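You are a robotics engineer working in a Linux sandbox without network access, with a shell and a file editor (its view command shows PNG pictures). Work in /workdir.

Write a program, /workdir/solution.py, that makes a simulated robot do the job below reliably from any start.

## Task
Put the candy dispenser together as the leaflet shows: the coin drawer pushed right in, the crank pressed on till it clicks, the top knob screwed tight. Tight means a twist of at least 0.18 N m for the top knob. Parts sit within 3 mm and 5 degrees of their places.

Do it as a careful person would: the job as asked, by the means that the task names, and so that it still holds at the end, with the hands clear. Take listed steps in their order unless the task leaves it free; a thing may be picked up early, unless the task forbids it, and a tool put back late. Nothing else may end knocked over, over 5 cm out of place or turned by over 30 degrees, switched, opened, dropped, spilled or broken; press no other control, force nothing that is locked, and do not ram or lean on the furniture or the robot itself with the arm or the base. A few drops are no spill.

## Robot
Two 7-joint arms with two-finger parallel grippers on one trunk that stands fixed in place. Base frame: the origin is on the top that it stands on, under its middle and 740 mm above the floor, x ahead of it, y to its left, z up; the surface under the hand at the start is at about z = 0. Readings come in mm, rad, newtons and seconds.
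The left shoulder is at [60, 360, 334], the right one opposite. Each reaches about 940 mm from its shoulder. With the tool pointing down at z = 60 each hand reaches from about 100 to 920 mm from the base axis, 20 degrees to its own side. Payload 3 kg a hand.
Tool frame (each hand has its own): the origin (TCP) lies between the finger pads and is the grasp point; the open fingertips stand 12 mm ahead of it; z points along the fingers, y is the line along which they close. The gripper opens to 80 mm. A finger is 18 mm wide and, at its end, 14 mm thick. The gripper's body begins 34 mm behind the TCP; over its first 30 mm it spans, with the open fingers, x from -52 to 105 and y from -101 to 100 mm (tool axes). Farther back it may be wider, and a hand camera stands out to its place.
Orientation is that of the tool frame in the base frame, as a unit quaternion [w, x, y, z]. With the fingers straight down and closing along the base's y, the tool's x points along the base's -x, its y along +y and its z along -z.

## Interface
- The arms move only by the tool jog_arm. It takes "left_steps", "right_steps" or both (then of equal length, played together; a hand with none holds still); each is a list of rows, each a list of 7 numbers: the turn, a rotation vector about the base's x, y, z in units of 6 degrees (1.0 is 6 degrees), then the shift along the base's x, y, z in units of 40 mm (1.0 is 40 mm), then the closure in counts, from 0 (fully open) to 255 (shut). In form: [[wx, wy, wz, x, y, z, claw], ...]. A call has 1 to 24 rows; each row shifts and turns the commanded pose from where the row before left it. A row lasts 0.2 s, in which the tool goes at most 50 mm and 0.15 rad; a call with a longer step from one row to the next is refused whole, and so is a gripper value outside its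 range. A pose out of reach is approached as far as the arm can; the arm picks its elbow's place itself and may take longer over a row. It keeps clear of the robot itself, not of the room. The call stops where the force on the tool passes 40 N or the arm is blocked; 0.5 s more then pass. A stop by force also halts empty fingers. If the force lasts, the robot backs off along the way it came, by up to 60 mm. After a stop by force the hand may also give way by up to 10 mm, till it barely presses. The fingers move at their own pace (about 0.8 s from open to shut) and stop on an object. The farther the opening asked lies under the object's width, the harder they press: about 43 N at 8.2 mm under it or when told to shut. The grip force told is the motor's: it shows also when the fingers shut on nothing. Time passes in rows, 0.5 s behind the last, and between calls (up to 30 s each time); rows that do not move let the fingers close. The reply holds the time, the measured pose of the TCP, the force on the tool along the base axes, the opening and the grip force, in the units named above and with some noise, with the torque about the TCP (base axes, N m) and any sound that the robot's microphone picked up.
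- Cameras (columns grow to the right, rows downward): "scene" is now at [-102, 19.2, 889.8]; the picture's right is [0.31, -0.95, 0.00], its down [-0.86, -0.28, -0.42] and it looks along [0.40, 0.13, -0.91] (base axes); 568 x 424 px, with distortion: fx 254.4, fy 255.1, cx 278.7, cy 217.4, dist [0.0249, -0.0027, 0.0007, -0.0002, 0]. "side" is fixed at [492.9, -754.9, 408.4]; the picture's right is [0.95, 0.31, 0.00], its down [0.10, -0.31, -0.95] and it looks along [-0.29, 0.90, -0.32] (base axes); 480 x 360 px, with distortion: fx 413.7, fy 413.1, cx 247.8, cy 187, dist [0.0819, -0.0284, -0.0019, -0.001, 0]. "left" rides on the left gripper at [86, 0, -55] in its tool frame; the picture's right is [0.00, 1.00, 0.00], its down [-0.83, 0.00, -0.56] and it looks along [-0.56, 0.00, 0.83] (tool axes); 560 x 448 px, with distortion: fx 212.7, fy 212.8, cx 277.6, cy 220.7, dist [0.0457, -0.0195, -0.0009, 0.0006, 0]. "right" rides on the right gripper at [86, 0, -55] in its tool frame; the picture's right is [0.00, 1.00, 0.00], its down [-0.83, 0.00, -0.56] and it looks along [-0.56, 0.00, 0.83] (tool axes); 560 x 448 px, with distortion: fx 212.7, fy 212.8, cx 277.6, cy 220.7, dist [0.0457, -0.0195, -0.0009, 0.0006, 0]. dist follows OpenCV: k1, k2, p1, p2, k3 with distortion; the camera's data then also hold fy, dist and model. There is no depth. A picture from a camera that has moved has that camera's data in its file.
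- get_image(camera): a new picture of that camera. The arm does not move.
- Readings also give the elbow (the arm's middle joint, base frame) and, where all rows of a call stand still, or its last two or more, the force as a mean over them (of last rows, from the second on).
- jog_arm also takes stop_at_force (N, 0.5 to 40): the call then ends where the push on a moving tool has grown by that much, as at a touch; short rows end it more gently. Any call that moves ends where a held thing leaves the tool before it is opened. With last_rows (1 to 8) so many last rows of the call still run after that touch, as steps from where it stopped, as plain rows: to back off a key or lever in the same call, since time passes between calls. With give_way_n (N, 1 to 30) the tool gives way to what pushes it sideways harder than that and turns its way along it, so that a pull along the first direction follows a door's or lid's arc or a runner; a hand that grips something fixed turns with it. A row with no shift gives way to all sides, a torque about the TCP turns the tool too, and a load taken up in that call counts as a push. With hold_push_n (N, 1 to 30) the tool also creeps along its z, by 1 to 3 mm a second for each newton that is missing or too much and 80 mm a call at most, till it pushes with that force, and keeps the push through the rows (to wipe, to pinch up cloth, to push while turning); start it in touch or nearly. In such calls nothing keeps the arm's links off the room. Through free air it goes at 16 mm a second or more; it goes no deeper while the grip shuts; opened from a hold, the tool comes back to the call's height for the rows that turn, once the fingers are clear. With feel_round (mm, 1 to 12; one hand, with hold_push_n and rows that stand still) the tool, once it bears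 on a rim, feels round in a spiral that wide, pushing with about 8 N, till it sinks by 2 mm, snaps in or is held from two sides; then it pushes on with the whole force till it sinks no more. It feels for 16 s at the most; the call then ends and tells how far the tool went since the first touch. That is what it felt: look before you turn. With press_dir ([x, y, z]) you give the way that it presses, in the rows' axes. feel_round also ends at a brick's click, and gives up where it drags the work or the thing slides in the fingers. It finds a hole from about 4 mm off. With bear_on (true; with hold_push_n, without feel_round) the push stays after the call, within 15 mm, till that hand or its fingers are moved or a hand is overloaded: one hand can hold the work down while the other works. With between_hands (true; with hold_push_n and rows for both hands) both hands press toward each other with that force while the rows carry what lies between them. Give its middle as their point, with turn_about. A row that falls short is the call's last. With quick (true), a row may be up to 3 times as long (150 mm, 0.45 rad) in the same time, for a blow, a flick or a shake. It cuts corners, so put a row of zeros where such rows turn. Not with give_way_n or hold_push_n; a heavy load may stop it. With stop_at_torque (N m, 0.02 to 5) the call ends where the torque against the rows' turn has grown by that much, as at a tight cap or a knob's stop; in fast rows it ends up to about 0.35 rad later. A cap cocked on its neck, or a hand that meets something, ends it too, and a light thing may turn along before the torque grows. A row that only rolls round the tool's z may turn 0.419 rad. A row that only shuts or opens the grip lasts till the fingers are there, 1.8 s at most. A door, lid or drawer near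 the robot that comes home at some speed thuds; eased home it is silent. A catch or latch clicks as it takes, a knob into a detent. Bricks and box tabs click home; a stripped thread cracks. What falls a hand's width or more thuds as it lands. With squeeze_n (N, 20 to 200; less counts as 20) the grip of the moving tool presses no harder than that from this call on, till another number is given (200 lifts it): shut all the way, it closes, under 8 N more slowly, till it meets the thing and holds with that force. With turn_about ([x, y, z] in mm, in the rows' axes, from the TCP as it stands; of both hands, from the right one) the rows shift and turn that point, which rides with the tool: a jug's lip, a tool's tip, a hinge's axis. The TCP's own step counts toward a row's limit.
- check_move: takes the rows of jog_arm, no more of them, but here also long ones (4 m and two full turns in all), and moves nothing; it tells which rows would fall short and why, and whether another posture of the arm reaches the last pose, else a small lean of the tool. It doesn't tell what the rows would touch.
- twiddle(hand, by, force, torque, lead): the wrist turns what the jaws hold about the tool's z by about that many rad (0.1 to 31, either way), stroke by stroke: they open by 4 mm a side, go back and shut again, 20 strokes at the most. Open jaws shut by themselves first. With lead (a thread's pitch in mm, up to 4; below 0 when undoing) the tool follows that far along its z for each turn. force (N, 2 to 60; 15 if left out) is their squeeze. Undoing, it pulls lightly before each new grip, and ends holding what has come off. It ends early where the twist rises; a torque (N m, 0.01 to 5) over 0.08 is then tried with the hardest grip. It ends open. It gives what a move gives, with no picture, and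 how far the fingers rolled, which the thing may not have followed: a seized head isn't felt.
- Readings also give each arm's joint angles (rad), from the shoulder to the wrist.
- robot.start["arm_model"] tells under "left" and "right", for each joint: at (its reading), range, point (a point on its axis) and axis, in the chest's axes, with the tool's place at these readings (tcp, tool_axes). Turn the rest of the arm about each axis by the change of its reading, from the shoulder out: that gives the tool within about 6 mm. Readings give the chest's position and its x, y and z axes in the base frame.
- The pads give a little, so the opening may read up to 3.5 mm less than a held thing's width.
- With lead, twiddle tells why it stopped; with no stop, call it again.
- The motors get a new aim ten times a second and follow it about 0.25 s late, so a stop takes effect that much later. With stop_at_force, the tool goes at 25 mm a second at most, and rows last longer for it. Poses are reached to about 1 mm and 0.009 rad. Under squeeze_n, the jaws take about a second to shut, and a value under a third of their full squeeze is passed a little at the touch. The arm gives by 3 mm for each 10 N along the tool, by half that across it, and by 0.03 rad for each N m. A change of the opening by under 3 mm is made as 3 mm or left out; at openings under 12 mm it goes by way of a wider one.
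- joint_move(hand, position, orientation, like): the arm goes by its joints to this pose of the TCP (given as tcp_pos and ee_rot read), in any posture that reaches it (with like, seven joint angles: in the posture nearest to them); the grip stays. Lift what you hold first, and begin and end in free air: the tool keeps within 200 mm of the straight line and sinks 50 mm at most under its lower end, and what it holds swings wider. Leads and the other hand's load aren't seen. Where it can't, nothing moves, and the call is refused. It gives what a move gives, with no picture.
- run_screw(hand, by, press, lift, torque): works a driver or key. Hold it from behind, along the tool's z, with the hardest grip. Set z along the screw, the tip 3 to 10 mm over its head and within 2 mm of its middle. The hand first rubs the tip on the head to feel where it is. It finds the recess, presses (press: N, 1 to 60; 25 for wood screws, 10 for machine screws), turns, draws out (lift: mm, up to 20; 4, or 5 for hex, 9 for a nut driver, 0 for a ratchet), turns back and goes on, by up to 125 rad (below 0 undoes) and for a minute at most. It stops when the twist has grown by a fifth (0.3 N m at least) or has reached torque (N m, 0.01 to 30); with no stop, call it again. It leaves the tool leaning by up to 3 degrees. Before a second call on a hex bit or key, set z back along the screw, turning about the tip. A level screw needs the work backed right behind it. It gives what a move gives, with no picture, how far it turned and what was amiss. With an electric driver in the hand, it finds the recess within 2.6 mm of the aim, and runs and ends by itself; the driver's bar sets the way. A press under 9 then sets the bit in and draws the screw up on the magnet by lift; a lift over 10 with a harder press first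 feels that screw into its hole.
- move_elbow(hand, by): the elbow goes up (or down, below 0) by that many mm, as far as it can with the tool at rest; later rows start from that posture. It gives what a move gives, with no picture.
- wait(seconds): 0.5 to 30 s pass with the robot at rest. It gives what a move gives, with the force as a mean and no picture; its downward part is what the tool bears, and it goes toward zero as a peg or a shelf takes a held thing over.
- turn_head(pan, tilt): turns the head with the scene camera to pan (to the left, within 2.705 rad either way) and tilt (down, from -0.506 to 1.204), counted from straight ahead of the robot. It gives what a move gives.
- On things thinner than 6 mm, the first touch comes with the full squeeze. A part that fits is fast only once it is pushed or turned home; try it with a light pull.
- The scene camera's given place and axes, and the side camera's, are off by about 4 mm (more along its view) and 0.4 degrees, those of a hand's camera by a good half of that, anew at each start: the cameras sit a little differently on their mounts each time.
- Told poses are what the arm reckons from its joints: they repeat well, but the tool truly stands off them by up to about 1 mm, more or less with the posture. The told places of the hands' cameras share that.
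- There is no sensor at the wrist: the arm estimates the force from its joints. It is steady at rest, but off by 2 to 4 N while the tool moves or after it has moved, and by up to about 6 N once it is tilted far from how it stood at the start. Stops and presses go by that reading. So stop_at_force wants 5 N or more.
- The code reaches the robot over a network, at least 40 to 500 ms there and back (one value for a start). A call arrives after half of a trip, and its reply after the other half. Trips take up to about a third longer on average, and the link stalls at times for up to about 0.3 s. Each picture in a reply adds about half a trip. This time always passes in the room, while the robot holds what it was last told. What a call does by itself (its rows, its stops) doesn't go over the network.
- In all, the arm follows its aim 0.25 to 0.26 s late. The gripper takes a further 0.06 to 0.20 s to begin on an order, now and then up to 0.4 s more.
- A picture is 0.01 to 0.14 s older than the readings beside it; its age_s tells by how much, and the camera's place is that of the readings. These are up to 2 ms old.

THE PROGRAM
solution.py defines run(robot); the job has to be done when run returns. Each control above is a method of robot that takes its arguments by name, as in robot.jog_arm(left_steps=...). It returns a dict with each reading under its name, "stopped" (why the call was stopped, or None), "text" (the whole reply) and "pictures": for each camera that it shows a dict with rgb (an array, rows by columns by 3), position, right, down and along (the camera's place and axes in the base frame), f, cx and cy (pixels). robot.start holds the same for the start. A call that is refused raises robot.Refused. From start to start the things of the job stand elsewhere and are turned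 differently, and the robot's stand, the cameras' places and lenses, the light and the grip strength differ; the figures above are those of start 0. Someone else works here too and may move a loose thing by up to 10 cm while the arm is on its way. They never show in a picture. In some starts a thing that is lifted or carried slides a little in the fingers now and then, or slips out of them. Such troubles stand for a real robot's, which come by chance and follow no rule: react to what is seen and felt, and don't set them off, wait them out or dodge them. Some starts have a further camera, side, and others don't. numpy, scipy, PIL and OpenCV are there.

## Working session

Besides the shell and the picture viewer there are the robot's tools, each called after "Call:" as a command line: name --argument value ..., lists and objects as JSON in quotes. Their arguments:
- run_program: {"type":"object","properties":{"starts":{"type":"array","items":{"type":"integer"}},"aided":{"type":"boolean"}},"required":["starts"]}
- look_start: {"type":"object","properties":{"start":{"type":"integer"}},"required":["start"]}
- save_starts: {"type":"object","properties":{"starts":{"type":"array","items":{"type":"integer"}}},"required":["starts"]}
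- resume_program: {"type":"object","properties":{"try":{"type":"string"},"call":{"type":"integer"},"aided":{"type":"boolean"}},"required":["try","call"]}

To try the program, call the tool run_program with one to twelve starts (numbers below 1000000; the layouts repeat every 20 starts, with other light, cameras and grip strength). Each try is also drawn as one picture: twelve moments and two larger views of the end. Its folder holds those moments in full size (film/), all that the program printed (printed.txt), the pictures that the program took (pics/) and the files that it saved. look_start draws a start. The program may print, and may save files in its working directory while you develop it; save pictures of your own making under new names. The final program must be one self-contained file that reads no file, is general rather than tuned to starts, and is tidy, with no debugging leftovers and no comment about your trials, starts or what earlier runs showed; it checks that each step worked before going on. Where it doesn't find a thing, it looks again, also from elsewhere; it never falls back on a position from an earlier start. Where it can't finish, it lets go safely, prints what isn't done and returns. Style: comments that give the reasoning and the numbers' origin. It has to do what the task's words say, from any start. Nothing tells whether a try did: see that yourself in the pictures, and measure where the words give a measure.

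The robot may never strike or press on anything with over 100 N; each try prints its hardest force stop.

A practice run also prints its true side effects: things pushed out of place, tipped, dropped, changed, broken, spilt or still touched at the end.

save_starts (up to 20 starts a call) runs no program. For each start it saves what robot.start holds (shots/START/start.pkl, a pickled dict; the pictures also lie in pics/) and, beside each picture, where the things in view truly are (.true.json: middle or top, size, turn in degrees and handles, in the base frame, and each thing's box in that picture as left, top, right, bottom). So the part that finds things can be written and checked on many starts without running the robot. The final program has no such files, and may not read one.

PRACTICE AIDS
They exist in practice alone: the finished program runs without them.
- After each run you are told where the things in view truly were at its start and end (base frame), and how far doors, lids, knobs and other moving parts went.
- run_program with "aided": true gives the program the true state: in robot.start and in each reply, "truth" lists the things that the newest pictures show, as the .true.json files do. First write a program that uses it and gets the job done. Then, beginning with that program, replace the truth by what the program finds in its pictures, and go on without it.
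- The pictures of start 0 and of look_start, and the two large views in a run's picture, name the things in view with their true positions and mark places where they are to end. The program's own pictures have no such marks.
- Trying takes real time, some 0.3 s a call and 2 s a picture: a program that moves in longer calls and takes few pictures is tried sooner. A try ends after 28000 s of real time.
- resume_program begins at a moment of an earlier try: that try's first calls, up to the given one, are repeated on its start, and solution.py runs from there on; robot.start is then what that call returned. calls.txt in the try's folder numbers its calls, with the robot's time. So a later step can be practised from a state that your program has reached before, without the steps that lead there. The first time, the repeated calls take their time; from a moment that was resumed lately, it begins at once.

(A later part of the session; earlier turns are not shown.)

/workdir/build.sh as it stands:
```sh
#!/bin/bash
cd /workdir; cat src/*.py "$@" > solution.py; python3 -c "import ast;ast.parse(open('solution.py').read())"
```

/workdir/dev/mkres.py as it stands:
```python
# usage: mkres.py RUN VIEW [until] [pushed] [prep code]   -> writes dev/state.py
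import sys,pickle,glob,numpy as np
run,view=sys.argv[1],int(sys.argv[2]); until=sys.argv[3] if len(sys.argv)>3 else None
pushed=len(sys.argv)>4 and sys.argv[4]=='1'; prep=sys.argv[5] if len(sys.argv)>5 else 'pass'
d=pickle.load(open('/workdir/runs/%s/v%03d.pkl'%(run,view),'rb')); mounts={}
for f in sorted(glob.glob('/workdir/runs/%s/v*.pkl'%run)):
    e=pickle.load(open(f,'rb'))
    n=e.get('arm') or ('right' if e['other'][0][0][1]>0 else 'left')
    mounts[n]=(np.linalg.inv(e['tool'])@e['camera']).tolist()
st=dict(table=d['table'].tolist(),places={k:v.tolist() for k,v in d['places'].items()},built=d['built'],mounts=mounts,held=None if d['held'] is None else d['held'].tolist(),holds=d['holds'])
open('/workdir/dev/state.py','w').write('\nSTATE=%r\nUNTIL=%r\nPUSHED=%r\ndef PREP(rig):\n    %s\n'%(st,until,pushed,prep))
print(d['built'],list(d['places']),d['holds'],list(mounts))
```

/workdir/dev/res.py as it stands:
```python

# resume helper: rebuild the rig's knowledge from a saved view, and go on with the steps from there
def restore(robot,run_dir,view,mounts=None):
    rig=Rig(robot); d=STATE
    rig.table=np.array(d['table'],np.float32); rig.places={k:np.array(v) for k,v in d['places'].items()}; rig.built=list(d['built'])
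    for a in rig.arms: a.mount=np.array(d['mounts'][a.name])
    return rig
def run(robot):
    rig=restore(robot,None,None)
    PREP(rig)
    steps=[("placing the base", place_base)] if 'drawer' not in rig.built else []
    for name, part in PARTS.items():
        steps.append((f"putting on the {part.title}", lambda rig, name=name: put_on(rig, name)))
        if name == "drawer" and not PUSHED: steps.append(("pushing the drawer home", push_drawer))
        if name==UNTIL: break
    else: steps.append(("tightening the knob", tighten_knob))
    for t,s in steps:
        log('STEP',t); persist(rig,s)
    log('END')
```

```bash
cd /workdir && grep -n "" runs/047_start151/calls.txt | awk '$0 ~ /105[0-9]\./ || $0 ~ /106[0-9]\./' | cut -c1-160; grep -n "v2[0-6] " runs/043_start141/log.txt | cut -c1-200; grep -n "v2[1-4] " runs/043_start141/full.txt | cut -c1-200
```

```text
533:533 1051.2 s jog_arm
534:534 1052.7 s joint_move
535:535 1054.8 s joint_move
536:536 1055.9 s jog_arm
537:537 1058.8 s joint_move
538:538 1060.6 s joint_move
539:539 1063.9 s joint_move
540:540 1064.0 s check_move
541:541 1065.3 s jog_arm
542:542 1065.5 s get_image
543:543 1069.8 s joint_move
48: 221/ 53 v20 base 0.54 216 | true-est [-0.2  0.5 -0.1] yaw 0
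49: 234/ 53 v21 base 0.49 289 | true-est [-0.8  0.2  0.8] yaw 0
50: 234/ 53 v21 out 0.33 [ 6.4  3.8 -0.5] | true-est [ 0.2 -0.5  0. ] yaw 0
51: 238/ 53 v21 STEP putting on the crank
52: 256/ 65 v21 take crank left lean -27 cost 0.84
53: 257/ 65 v22 find crank 0.75 | true-est [ 0.1  1.4 -0. ] yaw 1
54: 262/ 66 v23 lying crank 0.60 57 | true-est [ 1.5 -1.7 -0. ] yaw -0
55: 277/ 66 v23    > heard: thud, thud
56: 277/ 66 v23    > stopped (left hand): the held thing left the tool; the commanded pose is now the measured one
57: 277/ 66 v23 SETBACK it slipped out of the fingers [d02]
58: 290/ 67 v24 find globe 0.35 | true-est [  8.  -10.    0.5]
59: 290/ 67 v24 find knob 0.89 | true-est [2. 2. 0.]
60: 290/ 71 v24 find crank 0.53 | true-est [ 193. -127.   -1.] yaw -71
61: 299/ 72 v25 find globe 0.35 | true-est [ 5.  -7.   0.5]
62: 299/ 73 v25 find knob 0.95 | true-est [2. 2. 0.]
63: 299/ 77 v25 find crank 0.60 | true-est [ 3.6 -3.4  4. ] yaw 39
64: 324/ 88 v25 take knob left lean 51 cost 0.91
65: 326/ 88 v26 find knob 0.92 | true-est [0. 0. 0.]
86:237.7 v21 jog_arm left 16 rows d=[ 27.9  26.1 304.8] claw 255  | pos [491.8, 462.5, 330.7] F [1.2, -1.7, -0.2] M [0.19, 0.24, -0.43] gap 0.0 | 
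87:252.1 v21 joint_move right   | pos [291.1, -639.5, 469.8] F [-1.1, 0.7, 0.9] M [-0.14, -0.11, 0.08] gap 80.0 | 
88:254.0 v21 joint_move left   | pos [547.5, 91.8, 435.4] F [2.3, 0.4, 0.3] M [0.08, 0.42, -0.12] gap 0.0 | 
89:255.9 v21 joint_move left   | pos [274.4, -267.4, 338.1] F [1.0, 0.8, 0.8] M [-0.02, 0.26, -0.37] gap 0.0 | 
90:257.4 v21 jog_arm left 3 rows d=[-0.   0.4  0.5] claw 32  | pos [274.6, -266.3, 338.9] F [0.9, 0.6, 0.5] M [-0.08, 0.26, -0.33] gap 70.3 | 
91:259.9 v22 jog_arm left 5 rows d=[  -0.2   -0.7 -171.2] claw 32  | pos [274.9, -267.1, 167.8] F [1.6, -0.4, 0.9] M [0.05, 0.33, -0.13] gap 70.3 | 
92:261.6 v22 jog_arm left 5 rows d=[ 23.3 -41.2 -93.6] claw 32  | pos [298.2, -307.8, 73.9] F [1.8, -0.5, 0.3] M [0.09, 0.39, -0.3] gap 70.3 | 
93:263.8 v23 jog_arm left 5 rows d=[  6.1 -14.4 -34.5] claw 32  | pos [303.7, -322.7, 40.2] F [1.3, -0.1, 1.2] M [0.1, 0.22, -0.17] gap 70.3 | 
94:266.8 v23 jog_arm left 12 rows d=[  6.5  -9.7 -24. ] claw 32 {'stop_at_force': 8.0} | pos [310.3, -332.4, 16.1] F [2.4, 0.5, 0.8] M [-0.03, 0.41, -0.22] gap 70.3 | 
95:268.7 v23 jog_arm left 1 rows d=[0. 0. 0.] claw 255  | pos [310.2, -332.4, 16.1] F [2.3, 0.5, 0.7] M [-0.04, 0.42, -0.25] gap 45.2 | 
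96:270.6 v23 joint_move right   | pos [289.9, -640.0, 470.1] F [-1.6, 0.4, 0.2] M [-0.13, -0.09, 0.1] gap 80.0 | 
97:274.9 v23 jog_arm left 18 rows d=[-35.6  66.1 322.8] claw 255  | pos [274.6, -265.8, 338.7] F [2.4, 0.2, -0.5] M [0.01, 0.32, -0.4] gap 45.2 | 
98:276.8 v23 joint_move left   | pos [616.0, -25.4, 350.5] F [8.3, 8.1, 1.5] M [-0.59, 0.76, -0.44] gap 0.0 | stopped (left hand): the held thing left the tool; the commanded pose is now the measured 
99:277.8 v23 jog_arm left 1 rows d=[0. 0. 0.] claw 198  | pos [610.5, -31.9, 349.5] F [2.5, -0.4, 1.2] M [0.06, 0.38, -0.21] gap 17.9 | 
100:280.9 v23 joint_move left   | pos [578.8, 381.3, 425.0] F [2.1, -0.5, -0.8] M [0.04, 0.34, -0.14] gap 17.9 | 
101:282.9 v23 joint_move left   | pos [289.4, 639.6, 470.3] F [1.2, -0.1, 0.1] M [-0.08, 0.17, -0.12] gap 17.9 | 
102:285.4 v23 joint_move right   | pos [551.7, -418.6, 527.8] F [-0.9, 2.4, -0.1] M [-0.28, -0.08, 0.15] gap 80.0 | 
103:288.3 v23 joint_move right   | pos [651.3, -46.7, 352.6] F [0.1, 0.8, 0.7] M [-0.16, 0.0, 0.21] gap 80.0 | 
104:290.1 v23 jog_arm right 1 rows d=[0. 0. 0.] claw 0  | pos [650.8, -45.5, 352.4] F [-0.4, 0.4, 1.6] M [-0.15, -0.12, 0.21] gap 80.0 | 
105:298.2 v24 joint_move right   | pos [334.3, -21.2, 351.6] F [-0.4, 1.2, -0.8] M [-0.02, 0.04, 0.19] gap 80.0 | 
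106:299.3 v24 jog_arm right 1 rows d=[0. 0. 0.] claw 0  | pos [334.5, -21.3, 351.9] F [-0.3, 1.5, -1.0] M [-0.04, 0.05, 0.23] gap 80.0 | 
```

```bash
cd /workdir && python3 dev/mkres.py 047_start151 90 knob 1 "rig.places.pop('knob',None); rig.missing['knob']=np.array([288.,77.,0.]); rig.setbacks=1; recover(rig)" && sed -i "s/if name==UNTIL: break/if name==UNTIL!='knob': break/" dev/res.py && ./build.sh dev/log.py dev/state.py dev/res.py && grep -n "v8[9]\|v9[0-3]" runs/047_start151/log.txt | cut -c1-200 | head; grep " 27[6-9]\.\| 28[0-5]\." runs/043_start141/calls.txt
```

```text
['drawer', 'crank', 'wheel', 'guard', 'gasket', 'globe', 'ring', 'dome'] ['base', 'leaflet'] None ['right', 'left']
205:1041/230 v89 lying knob 0.80 91 | true-est [ 0.7  0.2 -0. ]
206:1055/230 v89    > heard: thud, thud
207:1055/230 v89    > stopped (right hand): the held thing left the tool; the commanded pose is now the measured one
208:1055/230 v89 SETBACK it slipped out of the fingers [d08]
209:1065/231 v90 find knob 0.92 | true-est [-1.  4.  0.]
210:1077/233 v90 take knob right lean 0 cost 1.93
211:1078/233 v91 find knob 0.92 | true-est [3. 2. 0.]
212:1081/233 v92 lying knob 0.60 92 | true-est [6.  2.4 0. ]
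136 276.8 s joint_move
137 277.8 s jog_arm
138 280.9 s joint_move
139 282.9 s joint_move
140 285.4 s joint_move
```

Call:
resume_program --try "047_start151" --call 538 --aided true

```text
start 151: the program crashed; ended at 1145 s after 41 calls; force stops 0; side effects: none; picture: runs/052_start151/film.png
truly, at the start (base frame, mm): candy dispenser base middle [209.0, 221.0, 134.0], turned -2.0 degrees; dispensing wheel middle [133.0, 40.0, 11.0], turned 44.0 degrees; guard plate middle [92.0, -107.0, 9.0], turned 153.0 degrees; globe gasket middle [339.0, -120.0, 5.0], turned 157.0 degrees; dispenser globe middle [486.0, 277.0, 53.0], turned 105.0 degrees; top ring middle [462.0, 20.0, 6.0], turned -45.0 degrees; dispenser dome middle [341.0, 429.0, 14.0], turned 171.0 degrees; coin drawer middle [286.0, 19.0, 11.0], turned -38.0 degrees; dispenser crank middle [342.0, -347.0, 9.0], turned 101.0 degrees; top knob middle [276.0, -269.0, 13.0], turned 50.0 degrees; leaflet middle [563.0, -279.0, 133.0], turned -95.0 degrees
truly, at the end (base frame, mm): candy dispenser base middle [259.0, 246.0, 134.0], turned 15.0 degrees; dispensing wheel middle [258.0, 248.0, 111.0], turned 15.0 degrees; guard plate middle [258.0, 248.0, 131.0], turned 136.0 degrees; globe gasket middle [258.0, 249.0, 127.0], turned 104.0 degrees; dispenser globe middle [258.0, 248.0, 179.0], turned 101.0 degrees; top ring middle [258.0, 248.0, 230.0], turned -48.0 degrees; dispenser dome middle [258.0, 248.0, 245.0], turned -85.0 degrees; coin drawer middle [270.0, 208.0, 20.0], turned 15.0 degrees; dispenser crank middle [277.0, 179.0, 72.0], turned 15.0 degrees; top knob middle [55.0, 122.0, 25.0], turned 12.0 degrees
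Traceback (most recent call last):
  File "solution.py", line 2862, in run
    PREP(rig)
    ~~~~^^^^^
  File "solution.py", line 2852, in PREP
    rig.places.pop('knob',None); rig.missing['knob']=np.array([288.,77.,0.]); rig.setbacks=1; recover(rig)
                                                                                              ~~~~~~~^^^^^
  File "solution.py", line 2739, in recover
    move_part(rig, name, rig.places["base"])
    ~~~~~~~~~^^^^^^^^^^^^^^^^^^^^^^^^^^^^^^^
  File "solution.py", line 2364, in move_part
    plan = take(rig, name, plans)
  File "solution.py", line 2320, in take
    arm.back_off()
    ~~~~~~~~~~~~^^
  File "solution.py", line 1361, in back_off
    self.follow(*way, gently=24.0)
    ~~~~~~~~~~~^^^^^^^^^^^^^^^^^^^
  File "solution.py", line 1282, in follow
    stopped = self.jog(rows[:-1] + [self.row()] * rest)
  File "solution.py", line 1265, in jog
    self.rig.call("jog_arm", **{f"{self.name}_steps": rows[first:first + 24]}, **options)
    ~~~~~~~~~~~~~^^^^^^^^^^^^^^^^^^^^^^^^^^^^^^^^^^^^^^^^^^^^^^^^^^^^^^^^^^^^^^^^^^^^^^^^
  File "solution.py", line 2823, in _c
    try: _call(s,name,**k)
         ~~~~~^^^^^^^^^^^^
  File "solution.py", line 1479, in call
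    raise Trouble("it slipped out of the fingers")
<run_path>.Trouble: it slipped out of the fingers
```

```bash
cd /workdir && cat runs/052_start151/log.txt | cut -c1-220; python3 dev/mkres.py 047_start151 90 knob 1 "rig.places.pop('knob',None); rig.missing['knob']=np.array([288.,77.,0.]); persist(rig, lambda rig: None if rig.setbacks else (_ for _ in ()).throw(Trouble('dropped')))" && ./build.sh dev/log.py dev/state.py dev/res.py && tail -22 solution.py | cut -c1-200
```

```text
1066/  1 v1 find knob 0.92 | true-est [-1.  4.  0.]
1099/ 15 v5 fallen knob 4 0.35 [(0.74, 180), (0.46, 65), (0.44, 65), (0.43, 90), (0.43, 65), (0.41, 90)]
1099/ 15 v5 lies knob 180 180 | true-est [ 1.5 -0.2  1. ]
1131/ 25 v5 take knob right lean -27 cost 1.09
1133/ 25 v6 find knob 0.59 | true-est [-0.5  0.8  0. ]
1145/ 25 v6    > heard: thud
1145/ 25 v6    > stopped in row 16 (right hand): the held thing left the tool; the commanded pose is now the measured one
['drawer', 'crank', 'wheel', 'guard', 'gasket', 'globe', 'ring', 'dome'] ['base', 'leaflet'] None ['right', 'left']
PUSHED=True
def PREP(rig):
    rig.places.pop('knob',None); rig.missing['knob']=np.array([288.,77.,0.]); persist(rig, lambda rig: None if rig.setbacks else (_ for _ in ()).throw(Trouble('dropped')))

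# resume helper: rebuild the rig's knowledge from a saved view, and go on with the steps from there
def restore(robot,run_dir,view,mounts=None):
    rig=Rig(robot); d=STATE
    rig.table=np.array(d['table'],np.float32); rig.places={k:np.array(v) for k,v in d['places'].items()}; rig.built=list(d['built'])
    for a in rig.arms: a.mount=np.array(d['mounts'][a.name])
    return rig
def run(robot):
    rig=restore(robot,None,None)
    PREP(rig)
    steps=[("placing the base", place_base)] if 'drawer' not in rig.built else []
    for name, part in PARTS.items():
        steps.append((f"putting on the {part.title}", lambda rig, name=name: put_on(rig, name)))
        if name == "drawer" and not PUSHED: steps.append(("pushing the drawer home", push_drawer))
        if name==UNTIL!='knob': break
    else: steps.append(("tightening the knob", tighten_knob))
    for t,s in steps:
        log('STEP',t); persist(rig,s)
    log('END')
```

Call:
resume_program --try "047_start151" --call 538 --aided true

```text
start 151: the program ran to its end; ended at 1620 s after 187 calls; force stops 0; side effects: none; picture: runs/053_start151/film.png
truly, at the start (base frame, mm): candy dispenser base middle [209.0, 221.0, 134.0], turned -2.0 degrees; dispensing wheel middle [133.0, 40.0, 11.0], turned 44.0 degrees; guard plate middle [92.0, -107.0, 9.0], turned 153.0 degrees; globe gasket middle [339.0, -120.0, 5.0], turned 157.0 degrees; dispenser globe middle [486.0, 277.0, 53.0], turned 105.0 degrees; top ring middle [462.0, 20.0, 6.0], turned -45.0 degrees; dispenser dome middle [341.0, 429.0, 14.0], turned 171.0 degrees; coin drawer middle [286.0, 19.0, 11.0], turned -38.0 degrees; dispenser crank middle [342.0, -347.0, 9.0], turned 101.0 degrees; top knob middle [276.0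, -269.0, 13.0], turned 50.0 degrees; leaflet middle [563.0, -279.0, 133.0], turned -95.0 degrees
truly, at the end (base frame, mm): candy dispenser base middle [259.0, 246.0, 134.0], turned 14.0 degrees; dispensing wheel middle [258.0, 248.0, 111.0], turned 15.0 degrees; guard plate middle [258.0, 248.0, 131.0], turned 136.0 degrees; globe gasket middle [258.0, 249.0, 127.0], turned 104.0 degrees; dispenser globe middle [258.0, 248.0, 178.0], turned 101.0 degrees; top ring middle [258.0, 249.0, 229.0], turned -48.0 degrees; dispenser dome middle [259.0, 249.0, 245.0], turned -86.0 degrees; coin drawer middle [270.0, 208.0, 20.0], turned 14.0 degrees; dispenser crank middle [276.0, 179.0, 72.0], turned 14.0 degrees; top knob middle [258.0, 249.0, 271.0], turned 129.0 degrees
1061/  0 v0 SETBACK dropped [d01]
1620/ 81 v24 END
```

```bash
cd /workdir && cat runs/053_start151/log.txt | cut -c1-200; python3 dev/mkres.py 043_start141 24 crank 1 "rig.places.pop('crank',None); rig.missing['crank']=np.array([616.,-25.,0.]); persist(rig, lambda rig: None if rig.setbacks else (_ for _ in ()).throw(Trouble('dropped')))" && ./build.sh dev/log.py dev/state.py dev/res.py
```

```text
1061/  0 v0 SETBACK dropped [d01]
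1066/  1 v1 find knob 0.91 | true-est [-1.  1.  0.]
1102/ 15 v5 fallen knob 4 0.33 [(0.77, 180), (0.45, 65), (0.44, 65), (0.43, 90), (0.42, 90), (0.42, 65)]
1102/ 15 v5 lies knob 180 180 | true-est [ 1.4 -0.7  1. ]
1135/ 26 v5 take knob right lean -27 cost 0.93
1137/ 26 v6 find knob 0.59 | true-est [-0.6  0.3  0. ]
1163/ 27 v6 laid knob 105 lean 48 short 1.10 | true-est [ 0. -0.  1.]
1171/ 28 v7 find knob 0.76 | true-est [-1. -1.  0.]
1226/ 43 v11 fallen knob 4 0.31 [(0.68, 65), (0.58, 65), (0.55, 65), (0.5, 90), (0.48, 90), (0.46, 90)]
1226/ 43 v11 lies knob 66 67 | true-est [ 0.7  0.1 -0.2]
1255/ 56 v11 take knob left lean 30 cost 0.34
1256/ 56 v12 find knob 0.76 | true-est [-1.5 -0.1  0. ]
1281/ 57 v12 laid knob 18 lean -18 short 1.01 | true-est [-1.  -1.   0.9]
1296/ 57 v13 find knob 0.93 | true-est [3. 0. 0.]
1356/ 76 v17 fallen knob 4 0.72 [(0.4, 90), (0.4, 65), (0.39, 90), (0.39, 65), (0.37, 65), (0.36, 90)]
1356/ 76 v17 lies knob 0 0 | true-est [ 0.8  1.1 -0. ]
1356/ 76 v17 STEP putting on the coin drawer
1356/ 76 v17 STEP putting on the crank
1356/ 76 v17 STEP putting on the dispensing wheel
1356/ 76 v17 STEP putting on the guard plate
1356/ 76 v17 STEP putting on the globe gasket
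1356/ 76 v17 STEP putting on the globe
1356/ 76 v17 STEP putting on the top ring
1356/ 76 v17 STEP putting on the dome
1356/ 76 v17 STEP putting on the top knob
1378/ 78 v17 take knob right lean 0 cost 0.41
1380/ 78 v18 find knob 0.93 | true-est [1.8 2.1 0. ]
1383/ 78 v19 lying knob 0.91 55 | true-est [ 0.5  0.8 -0. ]
1403/ 79 v21 base 0.70 280 | true-est [0.5 1.3 0.1] yaw 0
1403/ 79 v21 rod [0.1 0.4 0. ] 0.75 12
1403/ 79 v21 in hand knob 26.60 (0.67, 82, array([ 0.3, -0. , -0.4]), array([ 0. , -0.4,  0. ])) (0.76, 80, array([ 0.5, -0.3, -0.8]), array([-0.6,  1.1,  0. ])) | true-est [ 0.9  0.7 -0.2]
1411/ 79 v21 threading 265.63 | true-est [ 0.8  0.9 -1.6]
1411/ 79 v21 down 0.00 | true-est [ 0.8  0.9 -1.6]
1415/ 79 v22 red 0.00
1415/ 79 v22 seated knob [-0.7 -0.4  0.9] [ 0.1  0.  -0. ] 0.53 91 | true-est [ 0.2  1.4 -0.5]
1415/ 79 v22 STEP tightening the knob
1420/ 80 v23 base 0.66 140 | true-est [0.3 0.7 0.4] yaw 0
1476/ 80 v23 twiddle 0.21 12.01 None [257.7 248.  280.1] | true-est [0.1 0.8 4. ]
1529/ 80 v23 twiddle 0.21 12.01 None [257.9 248.8 278.2] | true-est [0.1 0.8 2. ]
1583/ 80 v23 twiddle 0.21 12.01 None [258.1 248.4 276.8] | true-est [0.1 0.8 0. ]
1598/ 80 v23 twiddle 0.21 1.48 the twist at the wrist rose to the torque asked for [258.4 248.8 276.5] | true-est [ 0.1  0.8 -1. ]
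1610/ 81 v23 twiddle 0.32 0.02 the twist at the wrist rose to the torque asked for [258.4 248.7 276.3] | true-est [ 0.1  0.8 -1. ]
1613/ 81 v24 red 0.00
1613/ 81 v24 seated knob [-0.2 -0.6  0.3] [ 0.5 -0.  -0. ] 0.57 93 | true-est [ 0.1  0.8 -1. ]
1620/ 81 v24 END
['drawer'] ['base', 'leaflet', 'dome', 'guard', 'wheel', 'gasket', 'ring', 'globe', 'knob'] None ['right', 'left']
```

Call:
resume_program --try "043_start141" --call 139 --aided true

```text
start 141: the program crashed; ended at 1227 s after 387 calls; force stops 0; side effects: none; picture: runs/054_start141/film.png
truly, at the start (base frame, mm): candy dispenser base middle [398.0, 371.0, 134.0], turned -81.0 degrees; dispensing wheel middle [254.0, 275.0, 11.0], turned -144.0 degrees; guard plate middle [75.0, -183.0, 9.0], turned -11.0 degrees; globe gasket middle [139.0, 104.0, 5.0], turned -41.0 degrees; dispenser globe middle [491.0, 203.0, 53.0], turned -100.0 degrees; top ring middle [260.0, -47.0, 6.0], turned 128.0 degrees; dispenser dome middle [367.0, 620.0, 14.0], turned -140.0 degrees; coin drawer middle [129.0, 558.0, 11.0], turned 108.0 degrees; dispenser crank middle [308.0, -328.0, 9.0], turned 31.0 degrees; top knob middle [416.0, -130.0, 13.0], turned -111.0 degrees; leaflet middle [594.0, -120.0, 133.0], turned -90.0 degrees
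truly, at the end (base frame, mm): candy dispenser base middle [398.0, 372.0, 134.0], turned 135.0 degrees; dispensing wheel middle [254.0, 275.0, 11.0], turned -144.0 degrees; guard plate middle [75.0, -183.0, 9.0], turned -11.0 degrees; globe gasket middle [139.0, 104.0, 5.0], turned -41.0 degrees; dispenser globe middle [491.0, 203.0, 53.0], turned -100.0 degrees; top ring middle [260.0, -47.0, 6.0], turned 128.0 degrees; dispenser dome middle [367.0, 620.0, 14.0], turned -140.0 degrees; coin drawer middle [427.0, 399.0, 20.0], turned 135.0 degrees; dispenser crank middle [487.0, -148.0, 13.0], turned 69.0 degrees; top knob middle [319.0, 29.0, 13.0], turned 81.0 degrees; leaflet middle [594.0, -120.0, 133.0], turned -90.0 degrees
 283/  0 v0 SETBACK dropped [d01]
 425/ 58 v7 SETBACK no arm can get there [d02]
 503/106 v12 SETBACK no arm can get there [d03]
 620/158 v21 SETBACK no arm can get there [d04]
 699/205 v26 SETBACK no arm can get there [d05]
 800/254 v31 SETBACK no arm can get there [d06]
 917/306 v40 SETBACK no arm can get there [d07]
1010/354 v45 SETBACK no arm can get there [d08]
1108/401 v50 SETBACK no arm can get there [d09]
1227/452 v59 SETBACK no arm can get there [d10]
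Traceback (most recent call last):
  File "solution.py", line 2862, in run
    PREP(rig)
    ~~~~^^^^^
  File "solution.py", line 2852, in PREP
    rig.places.pop('crank',None); rig.missing['crank']=np.array([616.,-25.,0.]); persist(rig, lambda rig: None if rig.setbacks else (_ for _ in ()).throw(Trouble('dropped')))
                                                                                 ~~~~~~~^^^^^^^^^^^^^^^^^^^^^^^^^^^^^^^^^^^^^^^^^^^^^^^^^^^^^^^^^^^^^^^^^^^^^^^^^^^^^^^^^^^^^^
  File "solution.py", line 2770, in persist
    raise Trouble(reason)
<run_path>.Trouble: no arm can get there
```

```bash
cd /workdir && cat runs/054_start141/log.txt | cut -c1-220 | head -40; cat src/70_grips.py src/75_plans.py
```

```text
 283/  0 v0 SETBACK dropped [d01]
 290/  1 v1 find globe 0.00 | true-est [44.  17.   0.5]
 290/  1 v1 find knob 0.89 | true-est [-1.  2.  0.]
 290/  5 v1 find crank 0.71 | true-est [ 0.6 -0.4  4. ] yaw 39
 351/ 45 v5 fallen crank 4 0.20 [(0.6, 70), (0.6, 60), (0.59, 60), (0.58, 70), (0.57, 75), (0.55, 80)]
 351/ 45 v5 lies crank 62 124 | true-est [ 7.  -2.3 -2.6] yaw -2
 390/ 55 v5 take knob left lean 42 cost 1.05
 392/ 55 v6 find knob 0.92 | true-est [0. 0. 0.]
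 396/ 55 v7 lying knob 0.96 55 | true-est [-0.6  0.4 -0. ]
 420/ 56 v7 laid knob 0 lean 42 short 1.90 | true-est [-1. -1. -0.]
 425/ 58 v7 SETBACK no arm can get there [d02]
 436/ 59 v8 find ring 0.92 | true-est [2.  1.  0.5]
 436/ 59 v8 find knob 0.89 | true-est [1. 2. 0.]
 436/ 64 v8 find crank 0.68 | true-est [ 0.7 -0.3  4. ] yaw 49
 503/104 v12 fallen crank 4 0.23 [(0.63, 60), (0.63, 55), (0.62, 75), (0.62, 55), (0.6, 95), (0.6, 85)]
 503/104 v12 lies crank 62 124 | true-est [ 6.8 -2.9 -2.2] yaw -1
 503/106 v12 SETBACK no arm can get there [d03]
 562/110 v17 find ring 0.94 | true-est [2.  1.  0.5]
 562/110 v17 find globe 0.71 | true-est [-1.  -1.   0.5]
 562/111 v17 find knob 0.97 | true-est [1. 2. 0.]
 562/116 v17 find crank 0.61 | true-est [ 0.7 -0.3  4. ] yaw 49
 620/156 v21 fallen crank 4 0.23 [(0.74, 60), (0.72, 60), (0.72, 55), (0.7, 60), (0.68, 60), (0.67, 110)]
 620/156 v21 lies crank 61 124 | true-est [ 6.8 -2.3 -2.6] yaw -1
 620/158 v21 SETBACK no arm can get there [d04]
 654/159 v22 find ring 0.92 | true-est [ 2.  -2.   0.5]
 654/159 v22 find knob 0.89 | true-est [1. 2. 0.]
 654/163 v22 find crank 0.63 | true-est [ 0.7 -0.3  4. ] yaw 49
 699/203 v26 fallen crank 4 0.24 [(0.65, 55), (0.63, 65), (0.62, 65), (0.62, 60), (0.61, 75), (0.61, 65)]
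 699/203 v26 lies crank 75 124 | true-est [ 6.6 -1.6 -1.5] yaw -0
 699/205 v26 SETBACK no arm can get there [d05]
 734/206 v27 find ring 0.92 | true-est [ 2.  -2.   0.5]
 734/206 v27 find knob 0.89 | true-est [1. 2. 0.]
 734/211 v27 find crank 0.69 | true-est [ 0.7 -0.3  4. ] yaw 49
 800/252 v31 fallen crank 4 0.24 [(0.64, 60), (0.6, 55), (0.6, 35), (0.59, 70), (0.59, 60), (0.58, 35)]
 800/252 v31 lies crank 61 124 | true-est [ 6.9 -2.7 -2.8] yaw -1
 800/254 v31 SETBACK no arm can get there [d06]
 858/258 v36 find ring 0.95 | true-est [2.  1.  0.5]
 858/258 v36 find knob 0.97 | true-est [1. 2. 0.]
 858/264 v36 find crank 0.60 | true-est [ 0.7 -0.3  4. ] yaw 49
 917/304 v40 fallen crank 4 0.25 [(0.74, 60), (0.73, 60), (0.72, 60), (0.71, 60), (0.7, 60), (0.68, 60)]


# ---------------------------------------------------------------------------
# How each part is held, and the way that it takes to its seat
# ---------------------------------------------------------------------------

HOVER = 65.0   # mm over a grip from which the hand's camera has the whole part in view
ROD_OPENING = 44.0
THREADED = ("wheel", "guard", "dome", "knob")   # these have a hub, whose bore leaves the rod 0.3 mm a side
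LEANS = (-33 * DEG, 53 * DEG)   # beyond these, the camera or the hand's back meets the table
NECK_OUT_OF_REACH = 100 * DEG   # the tilt from which the globe overhangs its neck


class Grip:
    """The tool's pose in the part's frame, the opening to come with, and the width between the pads."""

    def __init__(self, tool, opening, width, cost=0.0):
        self.tool, self.opening, self.width, self.cost = tool, opening, width, cost


def over(point, floor, heading, lean):
    """A tool pose above `point` whose fingers' lowest corner (9 x 12.3 mm from the TCP) is at height `floor`."""
    return tool_pose([*point, floor + 12.3 * math.cos(lean) + 9.0 * abs(math.sin(lean))], heading, lean)


def crank_grips(frame):
    """Across the ends of its bar, so that the pads line it up. The leans are those that it has on the pin."""
    grips, middle = [], carry(frame, 21.3 * AHEAD)
    for twin in PARTS["crank"].twins:
        for lean in (33, 41, 60):
            tool = frame @ twin @ tool_pose([0.0, 0.0, 0.0], math.pi, lean * DEG)
            if tool[2, 2] < 0.0 and LEANS[0] < math.asin(tool[2, 0]) < LEANS[1]:
                tool = over(middle[:2], max(middle[2] - 11.0, 1.2), bearing(tool[:3, 0]), math.asin(tool[2, 0]))
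                grips.append(Grip(inverse(frame) @ tool, 70.0, 46.0))
    return grips


def round_grips(name, leans):
    """Rings are taken by their wall: they are wider than the jaws open, and the gasket would squash."""
    radius, floor, opening, width = {
        "wheel": (0.0, 10.5, 50.0, 22.0), "guard": (0.0, 4.0, 50.0, 22.0), "gasket": (44.5, 1.2, 32.0, 7.0),
        "globe": (0.0, 99.4, 80.0, 66.0), "ring": (37.6, 4.0, 30.0, 6.0), "dome": (0.0, 16.5, 56.0, 27.0),
        "knob": (0.0, 8.0, 56.0, 27.0)}[name]
    headings = (-90, 90) if radius else range(0, 120, 15) if name in ("wheel", "guard") else (0,)
    # The globe's neck is only 6 mm high, and a leaning finger touches it with a corner.
    grips = [Grip(over((radius, 0.0), floor, heading * DEG, lean * DEG), opening, width, abs(lean) / 12.0 * (name == "globe"))
             for heading in headings for lean in leans]
    if len(leans) > 1 and name in THREADED:
        # Close to an obstacle, a hub can be had with more lean, a little higher up, by the pads' lowest corners.
        grips += [Grip(over(-short * level(heading * DEG)[:2], max(floor, least), heading * DEG, lean * DEG), opening, width, 1.5)
                  for heading in headings for lean, short, least in ((-38, 0.0, 12.5), (57, 5.0, 8.5))]
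    return grips


def seating_grips(name, frame):
    """The grips with which the part, lying at `frame`, can be brought to its seat.

    The rod is longer than the fingers. With a lean of over 45 degrees it passes between the
    hand's body and its camera, so whatever has to go far down the rod is held that way.
    """
    if name == "drawer":
        return [Grip(over((19.0, 0.0), 1.8, math.pi, 45 * DEG), 44.0, 15.0)]
    if name == "crank":
        return crank_grips(frame)
    return round_grips(name, (47,) if name in ("wheel", "guard", "gasket") else (0,))


def finger_height(tool, opening):
    """How high the lowest corner of the open fingers is."""
    return tool[2, 3] - np.abs(tool[2, :3]) @ [9.0, opening / 2 + 14.0, 12.3]


def pinches(frame, leans, point, axis, opening, width, cost):
    """Grips along `axis` on that point of a small part, raised as far as the fingers need to clear the table."""
    axis, grips = frame[:3, :3] @ axis, []
    if abs(axis[2]) < 0.3:   # the pads will line it up
        axis = unit(axis * [1.0, 1.0, 0.0])
    for side, lean in itertools.product((-1, 1), leans):
        down = unit(axis[2] * axis - UP)
        tool = pose(carry(frame, point), np.column_stack([side * np.cross(axis, down), side * axis, down]) @ turn(lean * DEG * ASIDE))
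        rise = max(1.2 - finger_height(tool, opening), 3.0)
        if rise < 10.0 and abs(axis[2]) < 0.7:
            grips.append(Grip(inverse(frame) @ shifted(tool, rise * UP), opening, width, cost))
    return grips


def fetching_grips(name, frame, leans):
    """The grips that are good enough to move the part to another place on the table."""
    if name == "drawer":   # by its handle, without leaning over its front plate; across its tray; or by its back wall
        holds = [((17.0, 0.0), 1.8, 0, 44.0, 15.0), ((-20.0, 0.0), 3.0, 0, 80.0, 58.0), ((-53.0, 0.0), 6.0, 90, 24.0, 3.0)]
        return [Grip(over(point, floor, (heading + side) * DEG, lean * DEG), opening, width, cost=0.4 * k)
                for k, (point, floor, heading, opening, width) in enumerate(holds) for side in (0, 180) for lean in leans
                if k > 0 or lean * math.cos(side * DEG) < 16]
    if name == "crank":    # by the ends of its bar, across one of them, or by its hub
        holds = [(21.3 * AHEAD, ASIDE, 70.0, 46.0, 0.0), (7.0 * AHEAD, UP, 36.0, 18.0, 0.8)]
        holds += [((21.3, side * 19.0, 0.0), axis, 34.0, 13.0, 0.4) for side in (-1, 1) for axis in (AHEAD, UP)]
        return [grip for hold in holds for grip in pinches(frame, leans, *hold)]
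    if name == "knob" and is_askew(name, frame):
        return pinches(frame, leans, 16.3 * UP, ASIDE, 50.0, 27.0, 0.0)
    if name == "globe" and is_askew(name, frame):   # by its neck, which alone can stand it up, or by the 7 mm high wall of its foot
        by_foot = [Grip(pose(rotation=turn(math.pi * AHEAD)) @ over((38.3, 0.0), -6.0, side * 90 * DEG, lean * DEG), 26.0, 5.0,
                        6.0 + abs(lean) / 40.0) for side in (-1, 1) for lean in leans]
        return by_foot + round_grips(name, leans) * (tilt_of(frame) < NECK_OUT_OF_REACH)
    return round_grips(name, leans)


def resting(frame):
    """The same height and tilt, but at the origin, with the y axis (which is level) along y."""
    return pose(frame[2, 3] * UP, spin(math.pi / 2 - bearing(frame[:3, 1])) @ frame[:3, :3])


# How high over its seat a part is let go: where the rod would reach the hand, or a finger the base.
LET_GO = {"wheel": 72.0, "guard": 56.0, "gasket": 2.5, "globe": 0.0, "ring": 3.0, "dome": 0.0, "knob": 0.0}


def route(name):
    """The part's poses in the base's frame, from where it waits while the base is measured to where it is let go."""
    seat = PARTS[name].seat
    if name == "drawer":   # it passes the crank's pin by 8 mm; the hand's back would meet the base on the last 22 mm
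        return [shifted(seat, [76.0, 0.0, 35.0]), shifted(seat, [76.0, 0.0, -seat[2, 3]]),
                shifted(seat, 60.0 * AHEAD), shifted(seat, 22.0 * AHEAD)]
    if name == "crank":
        return [shifted(seat, 50.0 * AHEAD), shifted(seat, 16.0 * AHEAD), seat]
    return [shifted(seat, (ROD_TOP + 20.0 - seat[2, 3]) * UP), shifted(seat, LET_GO[name] * UP)]


def pick_ways(name, frame, held):
    """Straight down to a grip or, for a leaning hand, also along its fingers, under what overhangs."""
    tool, load = frame @ inverse(held), load_balls(name, held)
    hover, back = shifted(tool, HOVER * UP), tool @ pose(-170.0 * UP)
    straight = [overhead(hover, load), overhead(hover, load), hover, tool]
    slanting = [overhead(back, load), back, tool @ pose(-HOVER * UP), tool]
    if name == "globe" and is_askew(name, frame):   # on any other way, a finger would hook it by its opening
        return [slanting]
    return [straight, slanting] if tool[2, 2] > -0.95 else [straight]


def lookouts(tool, base):
    """Two poses beside `tool` from which the camera sees the rod past the load, from ways 90 degrees apart."""
    camera = tool @ MOUNT
    ahead = level(bearing(camera[:3, 2]))
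    shift = (base[:3, 3] - camera[:3, 3]) * [1.0, 1.0, 0.0] - 50.0 * ahead
    return [shifted(tool, shift + side * 52.0 * np.cross(UP, ahead)) for side in (-1, 1)]


def rod_tools(base, leans):
    """Tool poses on the rod. At this height its end stays 12 mm short of the hand's body."""
    return [tool_pose(carry(base, 246.0 * UP), heading * DEG, lean * DEG)
            for heading in range(0, 360, 30) for lean in leans]


def pushing_tool(base, out):
    """The pose at which the shut fingertips touch the drawer's handle while it is `out` mm short of home."""
    return base @ shifted(PARTS["drawer"].seat, (22.6 + out) * AHEAD) @ seating_grips("drawer", None)[0].tool


def seat_way(name, base, twin, held):
    """The tool's way when it holds the part at `held` and sets it turned by `twin`."""
    tools = [base @ stop @ twin @ inverse(held) for stop in route(name)]
    load = load_balls(name, held)
    if name in ("drawer", "crank"):   # the drawer hides the base from above, unless it is tipped aside
        lookout = tools[0] @ pose(rotation=turn(-32 * DEG * ASIDE * (name == "drawer")))
        return [overhead(lookout, load), overhead(tools[0], load), *tools]
    tools = lookouts(tools[0], base) + tools
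    return [overhead(tools[0], load), *tools]


# ---------------------------------------------------------------------------
# Choosing the arm, the grip and, where need be, a better place for a part
# ---------------------------------------------------------------------------

def grouped(grips):
    """The grips that come with the same opening, so that they can be planned together."""
    return [[grip for grip in grips if grip.opening == opening] for opening in {grip.opening for grip in grips}]


def pick_plans(rig, name, frame, grips, arms=None, sunk=0.0):
    """Plans that come down on the part at `frame`, the best first. Each tells its grip.

    To lay a part down, the fingers may be `sunk` mm too low: it then drops by that much.
    """
    twins = [pose()] if name == "crank" else PARTS[name].twins
    found = []
    for group in grouped(grips):
        offers = [(way, grip) for grip in group for twin in twins for way in pick_ways(name, frame @ twin, inverse(grip.tool))
                  if finger_height(way[-1], grip.opening) > -sunk]
        for plan in rig.plans([way for way, _ in offers], arms, gap=group[0].opening, load=NO_LOAD,
                              blocks=rig.blocks((name,))):
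            plan.grip = offers[plan.index][1]
            plan.cost += plan.grip.cost + max(-finger_height(plan.way[-1], plan.grip.opening), 0.0)
            found.append(plan)
    return sorted(found, key=lambda plan: plan.cost)


def grasping_plans(rig, name, enough=0.0):
    """Plans that get hold of the part in any way. Further leans are tried till one costs less than `enough`."""
    frame, found = rig.places[name], []
    for leans in ((0,), (-27, -14, 15, 30, 42, 51), (-32, -21, -7, 7, 22, 36, 46)):
        found += pick_plans(rig, name, frame, fetching_grips(name, frame, leans))
        if found and min(plan.cost for plan in found) < (enough if len(leans) == 1 else 4.0):
            break
    return sorted(found, key=lambda plan: plan.cost)


def holding_plans(rig, work, base):
    """Plans for the other arm to take the rod while the arm of `work` is on the last stretch of its way."""
    worker = work.arm.balls(work.path[-3:])
    ways = [[overhead(tool @ pose(-60.0 * UP)), tool @ pose(-60.0 * UP), tool] for tool in rod_tools(base, (-25, 0, 30))]
    return work.arm.other.plans(ways, ROD_OPENING, NO_LOAD, rig.blocks(("base", "crank")), worker, rig.base_blocks(base))


def seat_plans(rig, name, base, held, width, arms=None):
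    """Plans that bring the part, held at `held`, to its seat. Each tells how the part is turned there."""
    twins = PARTS[name].twins
    found = rig.plans([seat_way(name, base, twin, held) for twin in twins], arms, gap=width + 16.0,
                      load=load_balls(name, held), blocks=rig.blocks((name, "base")), tall=rig.base_blocks(base))
    for plan in found:
        plan.twin = twins[plan.index]
    if name == "crank":
        found = [plan for arm in rig.arms for plan in [plan for plan in found if plan.arm is arm][:3]]
        for plan in found:
            plan.cost += min((hold.cost for hold in holding_plans(rig, plan, base)), default=math.inf)
        found = sorted((plan for plan in found if plan.cost < math.inf), key=lambda plan: plan.cost)
    return found


def seating_costs(rig, name, frame, base):
    """What it costs to seat the part, for each pair of an arm and a grip that can do it."""
    costs = {}
    for grip in seating_grips(name, frame):
        for plan in seat_plans(rig, name, base, inverse(grip.tool), grip.width)[::-1]:
            costs[plan.arm, grip] = plan.cost
    return costs


def direct_plans(rig, name, frame, costs):
    """Plans that pick the part up at `frame` such that it can be seated without a change of grip."""
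    found = []
    for arm in rig.arms:
        for plan in pick_plans(rig, name, frame, [grip for user, grip in costs if user is arm], [arm]):
            plan.cost += costs[arm, plan.grip]
            found.append(plan)
    return sorted(found, key=lambda plan: plan.cost)


def free_spots(rig, name, near, reserved):
    """Places on the table with room round them and within easy reach, the best first."""
    spots = np.array([(x, y, 0.0) for x in range(170, 620, 30) for y in range(-540, 541, 30)])
    spots = spots[rig.on_table(spots, 90.0)]
    blocks = rig.blocks((name,)) + rig.fixed + list(reserved)
    size = np.max(np.linalg.norm(PARTS[name].balls[:, :2], axis=1) + PARTS[name].balls[:, 3])
    for_part = room_left(spots[:, None] + 5 * UP, np.array([size]), blocks)
    for_hand = room_left(spots[:, None] + 90 * UP, np.zeros(1), blocks, enough=190.0)
    reach = np.min([np.linalg.norm((spots - arm.chain.points[1])[:, :2], axis=1) for arm in rig.arms], 0)
    merit = (np.minimum(for_part, 50.0) + 0.6 * np.minimum(for_hand, 190.0) - 0.5 * np.maximum(400.0 - reach, 0.0)
             - 0.04 * np.linalg.norm(spots[:, :2] - near[:2], axis=1))
    chosen = []
    for k in np.argsort(-merit):
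        if for_part[k] > 18.0 and all(np.linalg.norm(spots[k] - spot) > 65.0 for spot in chosen):
            chosen.append(spots[k])
    return chosen[:14]


def turns_on_table(name, frame, spot):
    """The poses in which the part can be laid down at that spot: as it lies now but turned, or else more upright.

    The hand can turn a thing by some 80 degrees between two places on the table. So what lies on its top
    is laid on its side first; and the small parts, let go 4 mm up and leaning a little, settle by themselves.
    """
    headings = np.arange(6) * 60 * DEG
    if not is_askew(name, frame):
        return [shifted(twin @ resting(frame), spot) for twin in spins(12 if name in ("drawer", "crank") else 1)]
    if name == "globe":
        return [pose(spot)] + [tipped_globe(spot, heading, tilt * DEG) for heading in headings for tilt in (63, 84)]
    if name == "knob":
        slant = turn((105 if tilt_of(frame) > 135 * DEG else 18) * DEG * ASIDE)
        return [shifted(grounded(name, spot, spin(heading) @ slant), 4.0 * UP) for heading in headings]
    if name == "crank":
        rest = shifted(PATTERNS[name][0].rest, 4.0 * UP)
        return [pose(spot, spin(heading)) @ rest @ twin for heading in headings for twin in PARTS[name].twins]
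    return turns_on_table(name, pose(), spot)


def fetch_plans(rig, name, base, reserved):
    """Plans that pick the part up to lay it where a direct plan works, or at least better. Each tells that pose."""
    frame, picks, askew = rig.places[name], {}, is_askew(name, rig.places[name])
    costs = seating_costs(rig, name, PATTERNS[name][0].rest if askew else frame, base)
    for plan in grasping_plans(rig, name) if costs else []:
        picks.setdefault((plan.arm, plan.grip), plan)
    picks = [plan for arm in rig.arms for plan in [plan for plan in picks.values() if plan.arm is arm][:12 if askew else 4]]
    found = []
    for tried, spot in enumerate(free_spots(rig, name, frame[:3, 3], reserved) if picks else []):
        for goal in turns_on_table(name, frame, spot):
            if name == "globe" and is_askew(name, goal):   # from there it has yet to be stood up by its neck
                onward = [6.0 + tilt_of(goal) + plan.cost for plan in pick_plans(rig, name, goal, round_grips(name, (42,)))]
            elif is_askew(name, goal):
                onward = [0.0]
            else:
                onward = [plan.cost for plan in direct_plans(rig, name, goal, costs)]
            for pick in picks if onward else []:
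                for plan in pick_plans(rig, name, goal, [pick.grip], [pick.arm], 4.0)[:1]:
                    option = Plan(pick.arm, pick.index, pick.way, pick.path, pick.cost + plan.cost + onward[0])
                    option.grip, option.goal = pick.grip, goal
                    found.append(option)
        if found and (tried > 4 or min(plan.cost for plan in found) < min(pick.cost for pick in picks) + 1.0 + 0.7 * tried):
            break
    return sorted(found, key=lambda plan: plan.cost)
```

```bash
cd /workdir && cat dev/vis.py | head -60; sed -n '/^def crank_edges/,/^def /p' src/25_shapes.py; grep -n "crank" src/25_shapes.py; sed -n '/^HULLS/,/^def /p' src/25_shapes.py; sed -n '/^def grounded/,/^def /p' src/*.py
```

```text
import sys,glob,pickle,json; sys.path.insert(0,'/workdir/dev')
from mont import mont
for _f in sorted(glob.glob('/workdir/src/*.py')): exec(compile(open(_f).read(),_f,'exec'))
np.set_printoptions(precision=2,suppress=True,linewidth=200)
def draw(view,shape,frame,size=None,scale=4,hide=True,flip=True,extra=()):
    e=shape(carry(inverse(frame),view.eye),frame[2,:3]).placed(frame)
    if hide: e=e.only(~view.hidden(e.point))
    px=view.pixels(e.point); px=px[view.inside(px)]
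    if len(px)==0: px=np.array([view.centre])
    c=(px.min(0)+px.max(0))/2; r=max((px.max(0)-px.min(0)).max()/2*1.2,20)
    S=size or int(2*r*scale); s=S/(2*r)
    M=np.array([[s,0,S/2-s*c[0]],[0,s,S/2-s*c[1]]])
    im=cv2.warpAffine(view.rgb,M,(S,S),flags=cv2.INTER_CUBIC)
    for p in px@M[:,:2].T+M[:,2]: cv2.circle(im,(int(p[0]*16),int(p[1]*16)),16,(0,255,255),-1,cv2.LINE_AA,4)
    return im[::-1,::-1].copy() if flip else im
def told(pic): return pose(pic['position'],Rotation.from_matrix(np.array([pic['right'],pic['down'],pic['along']]).T).as_matrix())
def LV(f):
    d=pickle.load(open(f if f.endswith('.pkl') else f+'.pkl','rb')); return View(d,d['camera'],d['tool'],d['gap'])
def plane(v,o,a,b,ar,br,s,grid=None):
    u=np.arange(ar[0],ar[1],s); w=np.arange(br[1],br[0],-s)
    P=np.asarray(o,float)+u[None,:,None]*np.asarray(a,float)+w[:,None,None]*np.asarray(b,float)
    m=v.pixels(P).astype(np.float32)
    im=cv2.remap(v.rgb,m[...,0],m[...,1],cv2.INTER_CUBIC)
    im=(255*(im/255.)**0.6).astype(np.uint8)
    if grid:
        ov=im.copy()
        for g in np.arange(np.ceil(ar[0]/grid)*grid,ar[1],grid):
            X=int(round((g-ar[0])/s)); cv2.line(ov,(X,0),(X,im.shape[0]),(0,255,255),1)
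        for g in np.arange(np.ceil(br[0]/grid)*grid,br[1],grid):
            Y=int(round((br[1]-g)/s)); cv2.line(ov,(0,Y),(im.shape[1],Y),(0,255,255),1)
        im=cv2.addWeighted(im,0.75,ov,0.25,0)
        for g in np.arange(np.ceil(ar[0]/grid/2)*grid*2,ar[1],grid*2): cv2.putText(im,'%g'%g,(int((g-ar[0])/s)-8,im.shape[0]-4),0,0.35,(255,255,0),1)
        for g in np.arange(np.ceil(br[0]/grid/2)*grid*2,br[1],grid*2): cv2.putText(im,'%g'%g,(0,int((br[1]-g)/s)+4),0,0.35,(255,255,0),1)
    return im
def side(v,c,ar,br,s,grid=5):
    d=np.asarray(c,float)-v.eye; a=level(bearing(d)-math.pi/2); return plane(v,c,a,UP,ar,br,s,grid)
def zoom(v,c,r,S=400):
    px=v.pixels(np.asarray(c,float)); k=S/(2*r*v.focal[0]/((np.asarray(c)-v.eye)@v.camera[:3,2]))
    M=np.array([[-k,0,S/2+k*px[0]],[0,-k,S/2+k*px[1]]]); im=cv2.warpAffine(v.rgb,M,(S,S),flags=cv2.INTER_CUBIC); return (255*(im/255.)**0.7).astype(np.uint8)
def log(*a,at=None):
    if VERB: print('   ',*['%.2f'%x if isinstance(x,(float,np.floating)) else x for x in a],flush=True)
import os; VERB=os.environ.get('V')
def crank_edges(eye, up):
    bar = sheen(box_outline(CRANK_BAR[0] + 3.2, CRANK_BAR[1] - 3.2, GREY, trim=0.0), 3.2, math.pi / 2, eye, up)
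    bar = bar.only((np.abs(bar.point[:, 1]) > 10.0) | (bar.point[:, 0] > 17.5))
    hub = sheen(line(2 * AHEAD, 12.5 * AHEAD, -UP, ASIDE, GREY, crease=False, step=1.5), 9.0, 2 * math.pi, eye, up)
    mouth = circle(9.0, 0.0, GREY, step=1.5).placed(ON_END)
    sight = unit(eye - mouth.point)
    bright = 2 * np.maximum((mouth.out * sight).sum(1), 0.0) * (mouth.out @ up) > sight @ up + 0.05
    hub += Edges(mouth.point, mouth.along, -AHEAD, GREY, mouth.faces, True).only(bright)
    return bar + hub.only(~behind_box(hub.point, eye, CRANK_BAR[0] + 0.5, CRANK_BAR[1] - 0.5))


def spoked_edges(eye, colour, thickness, half_window, height):
9:# plate and the crank's in the mouth of its hub; in the last two, x points to the handle.
71:def crank_edges(eye, up):
205:    "crank": Part("crank", crank_edges, [(21, -16, 0, 10), (21, 0, 0, 10), (21, 16, 0, 10), (7, 0, 0, 11)],
220:             crank=np.concatenate([corners(CRANK_BAR[0] + 0.7, CRANK_BAR[1] - 0.7), carry(ON_END, rim_points((9.0, 0.0)))]),
HULLS = dict(drawer=np.concatenate([corners(*box) for box in DRAWER_BOXES]),
             crank=np.concatenate([corners(CRANK_BAR[0] + 0.7, CRANK_BAR[1] - 0.7), carry(ON_END, rim_points((9.0, 0.0)))]),
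             wheel=rim_points((39.5, 0.0)), guard=rim_points((39.5, 0.0)), gasket=rim_points((48.1, 0.0)),
             ring=rim_points((40.7, 0.0)), dome=rim_points((45.7, 0.0)),
             knob=rim_points((8.7, 0.0), (13.2, 11.1), (13.2, 21.6), (0.0, 25.0)))


def grounded(name, place, rotation):
def grounded(name, place, rotation):
    """The pose in which the part, so turned, touches the table and has its middle over `place`."""
    middle = rotation @ PARTS[name].balls[:, :3].mean(0)
    return pose([*(place - middle)[:2], -(HULLS[name] @ rotation[2]).min()], rotation)


# ---------------------------------------------------------------------------
# Finding things: each has a pattern of colours that is slid over maps of the table
# ---------------------------------------------------------------------------

CELL = 3.0                                       # of the maps
WORKSPACE = np.array([[-60.0, -780.0], [720.0, 780.0]])


def ramp(value, low, high):
```

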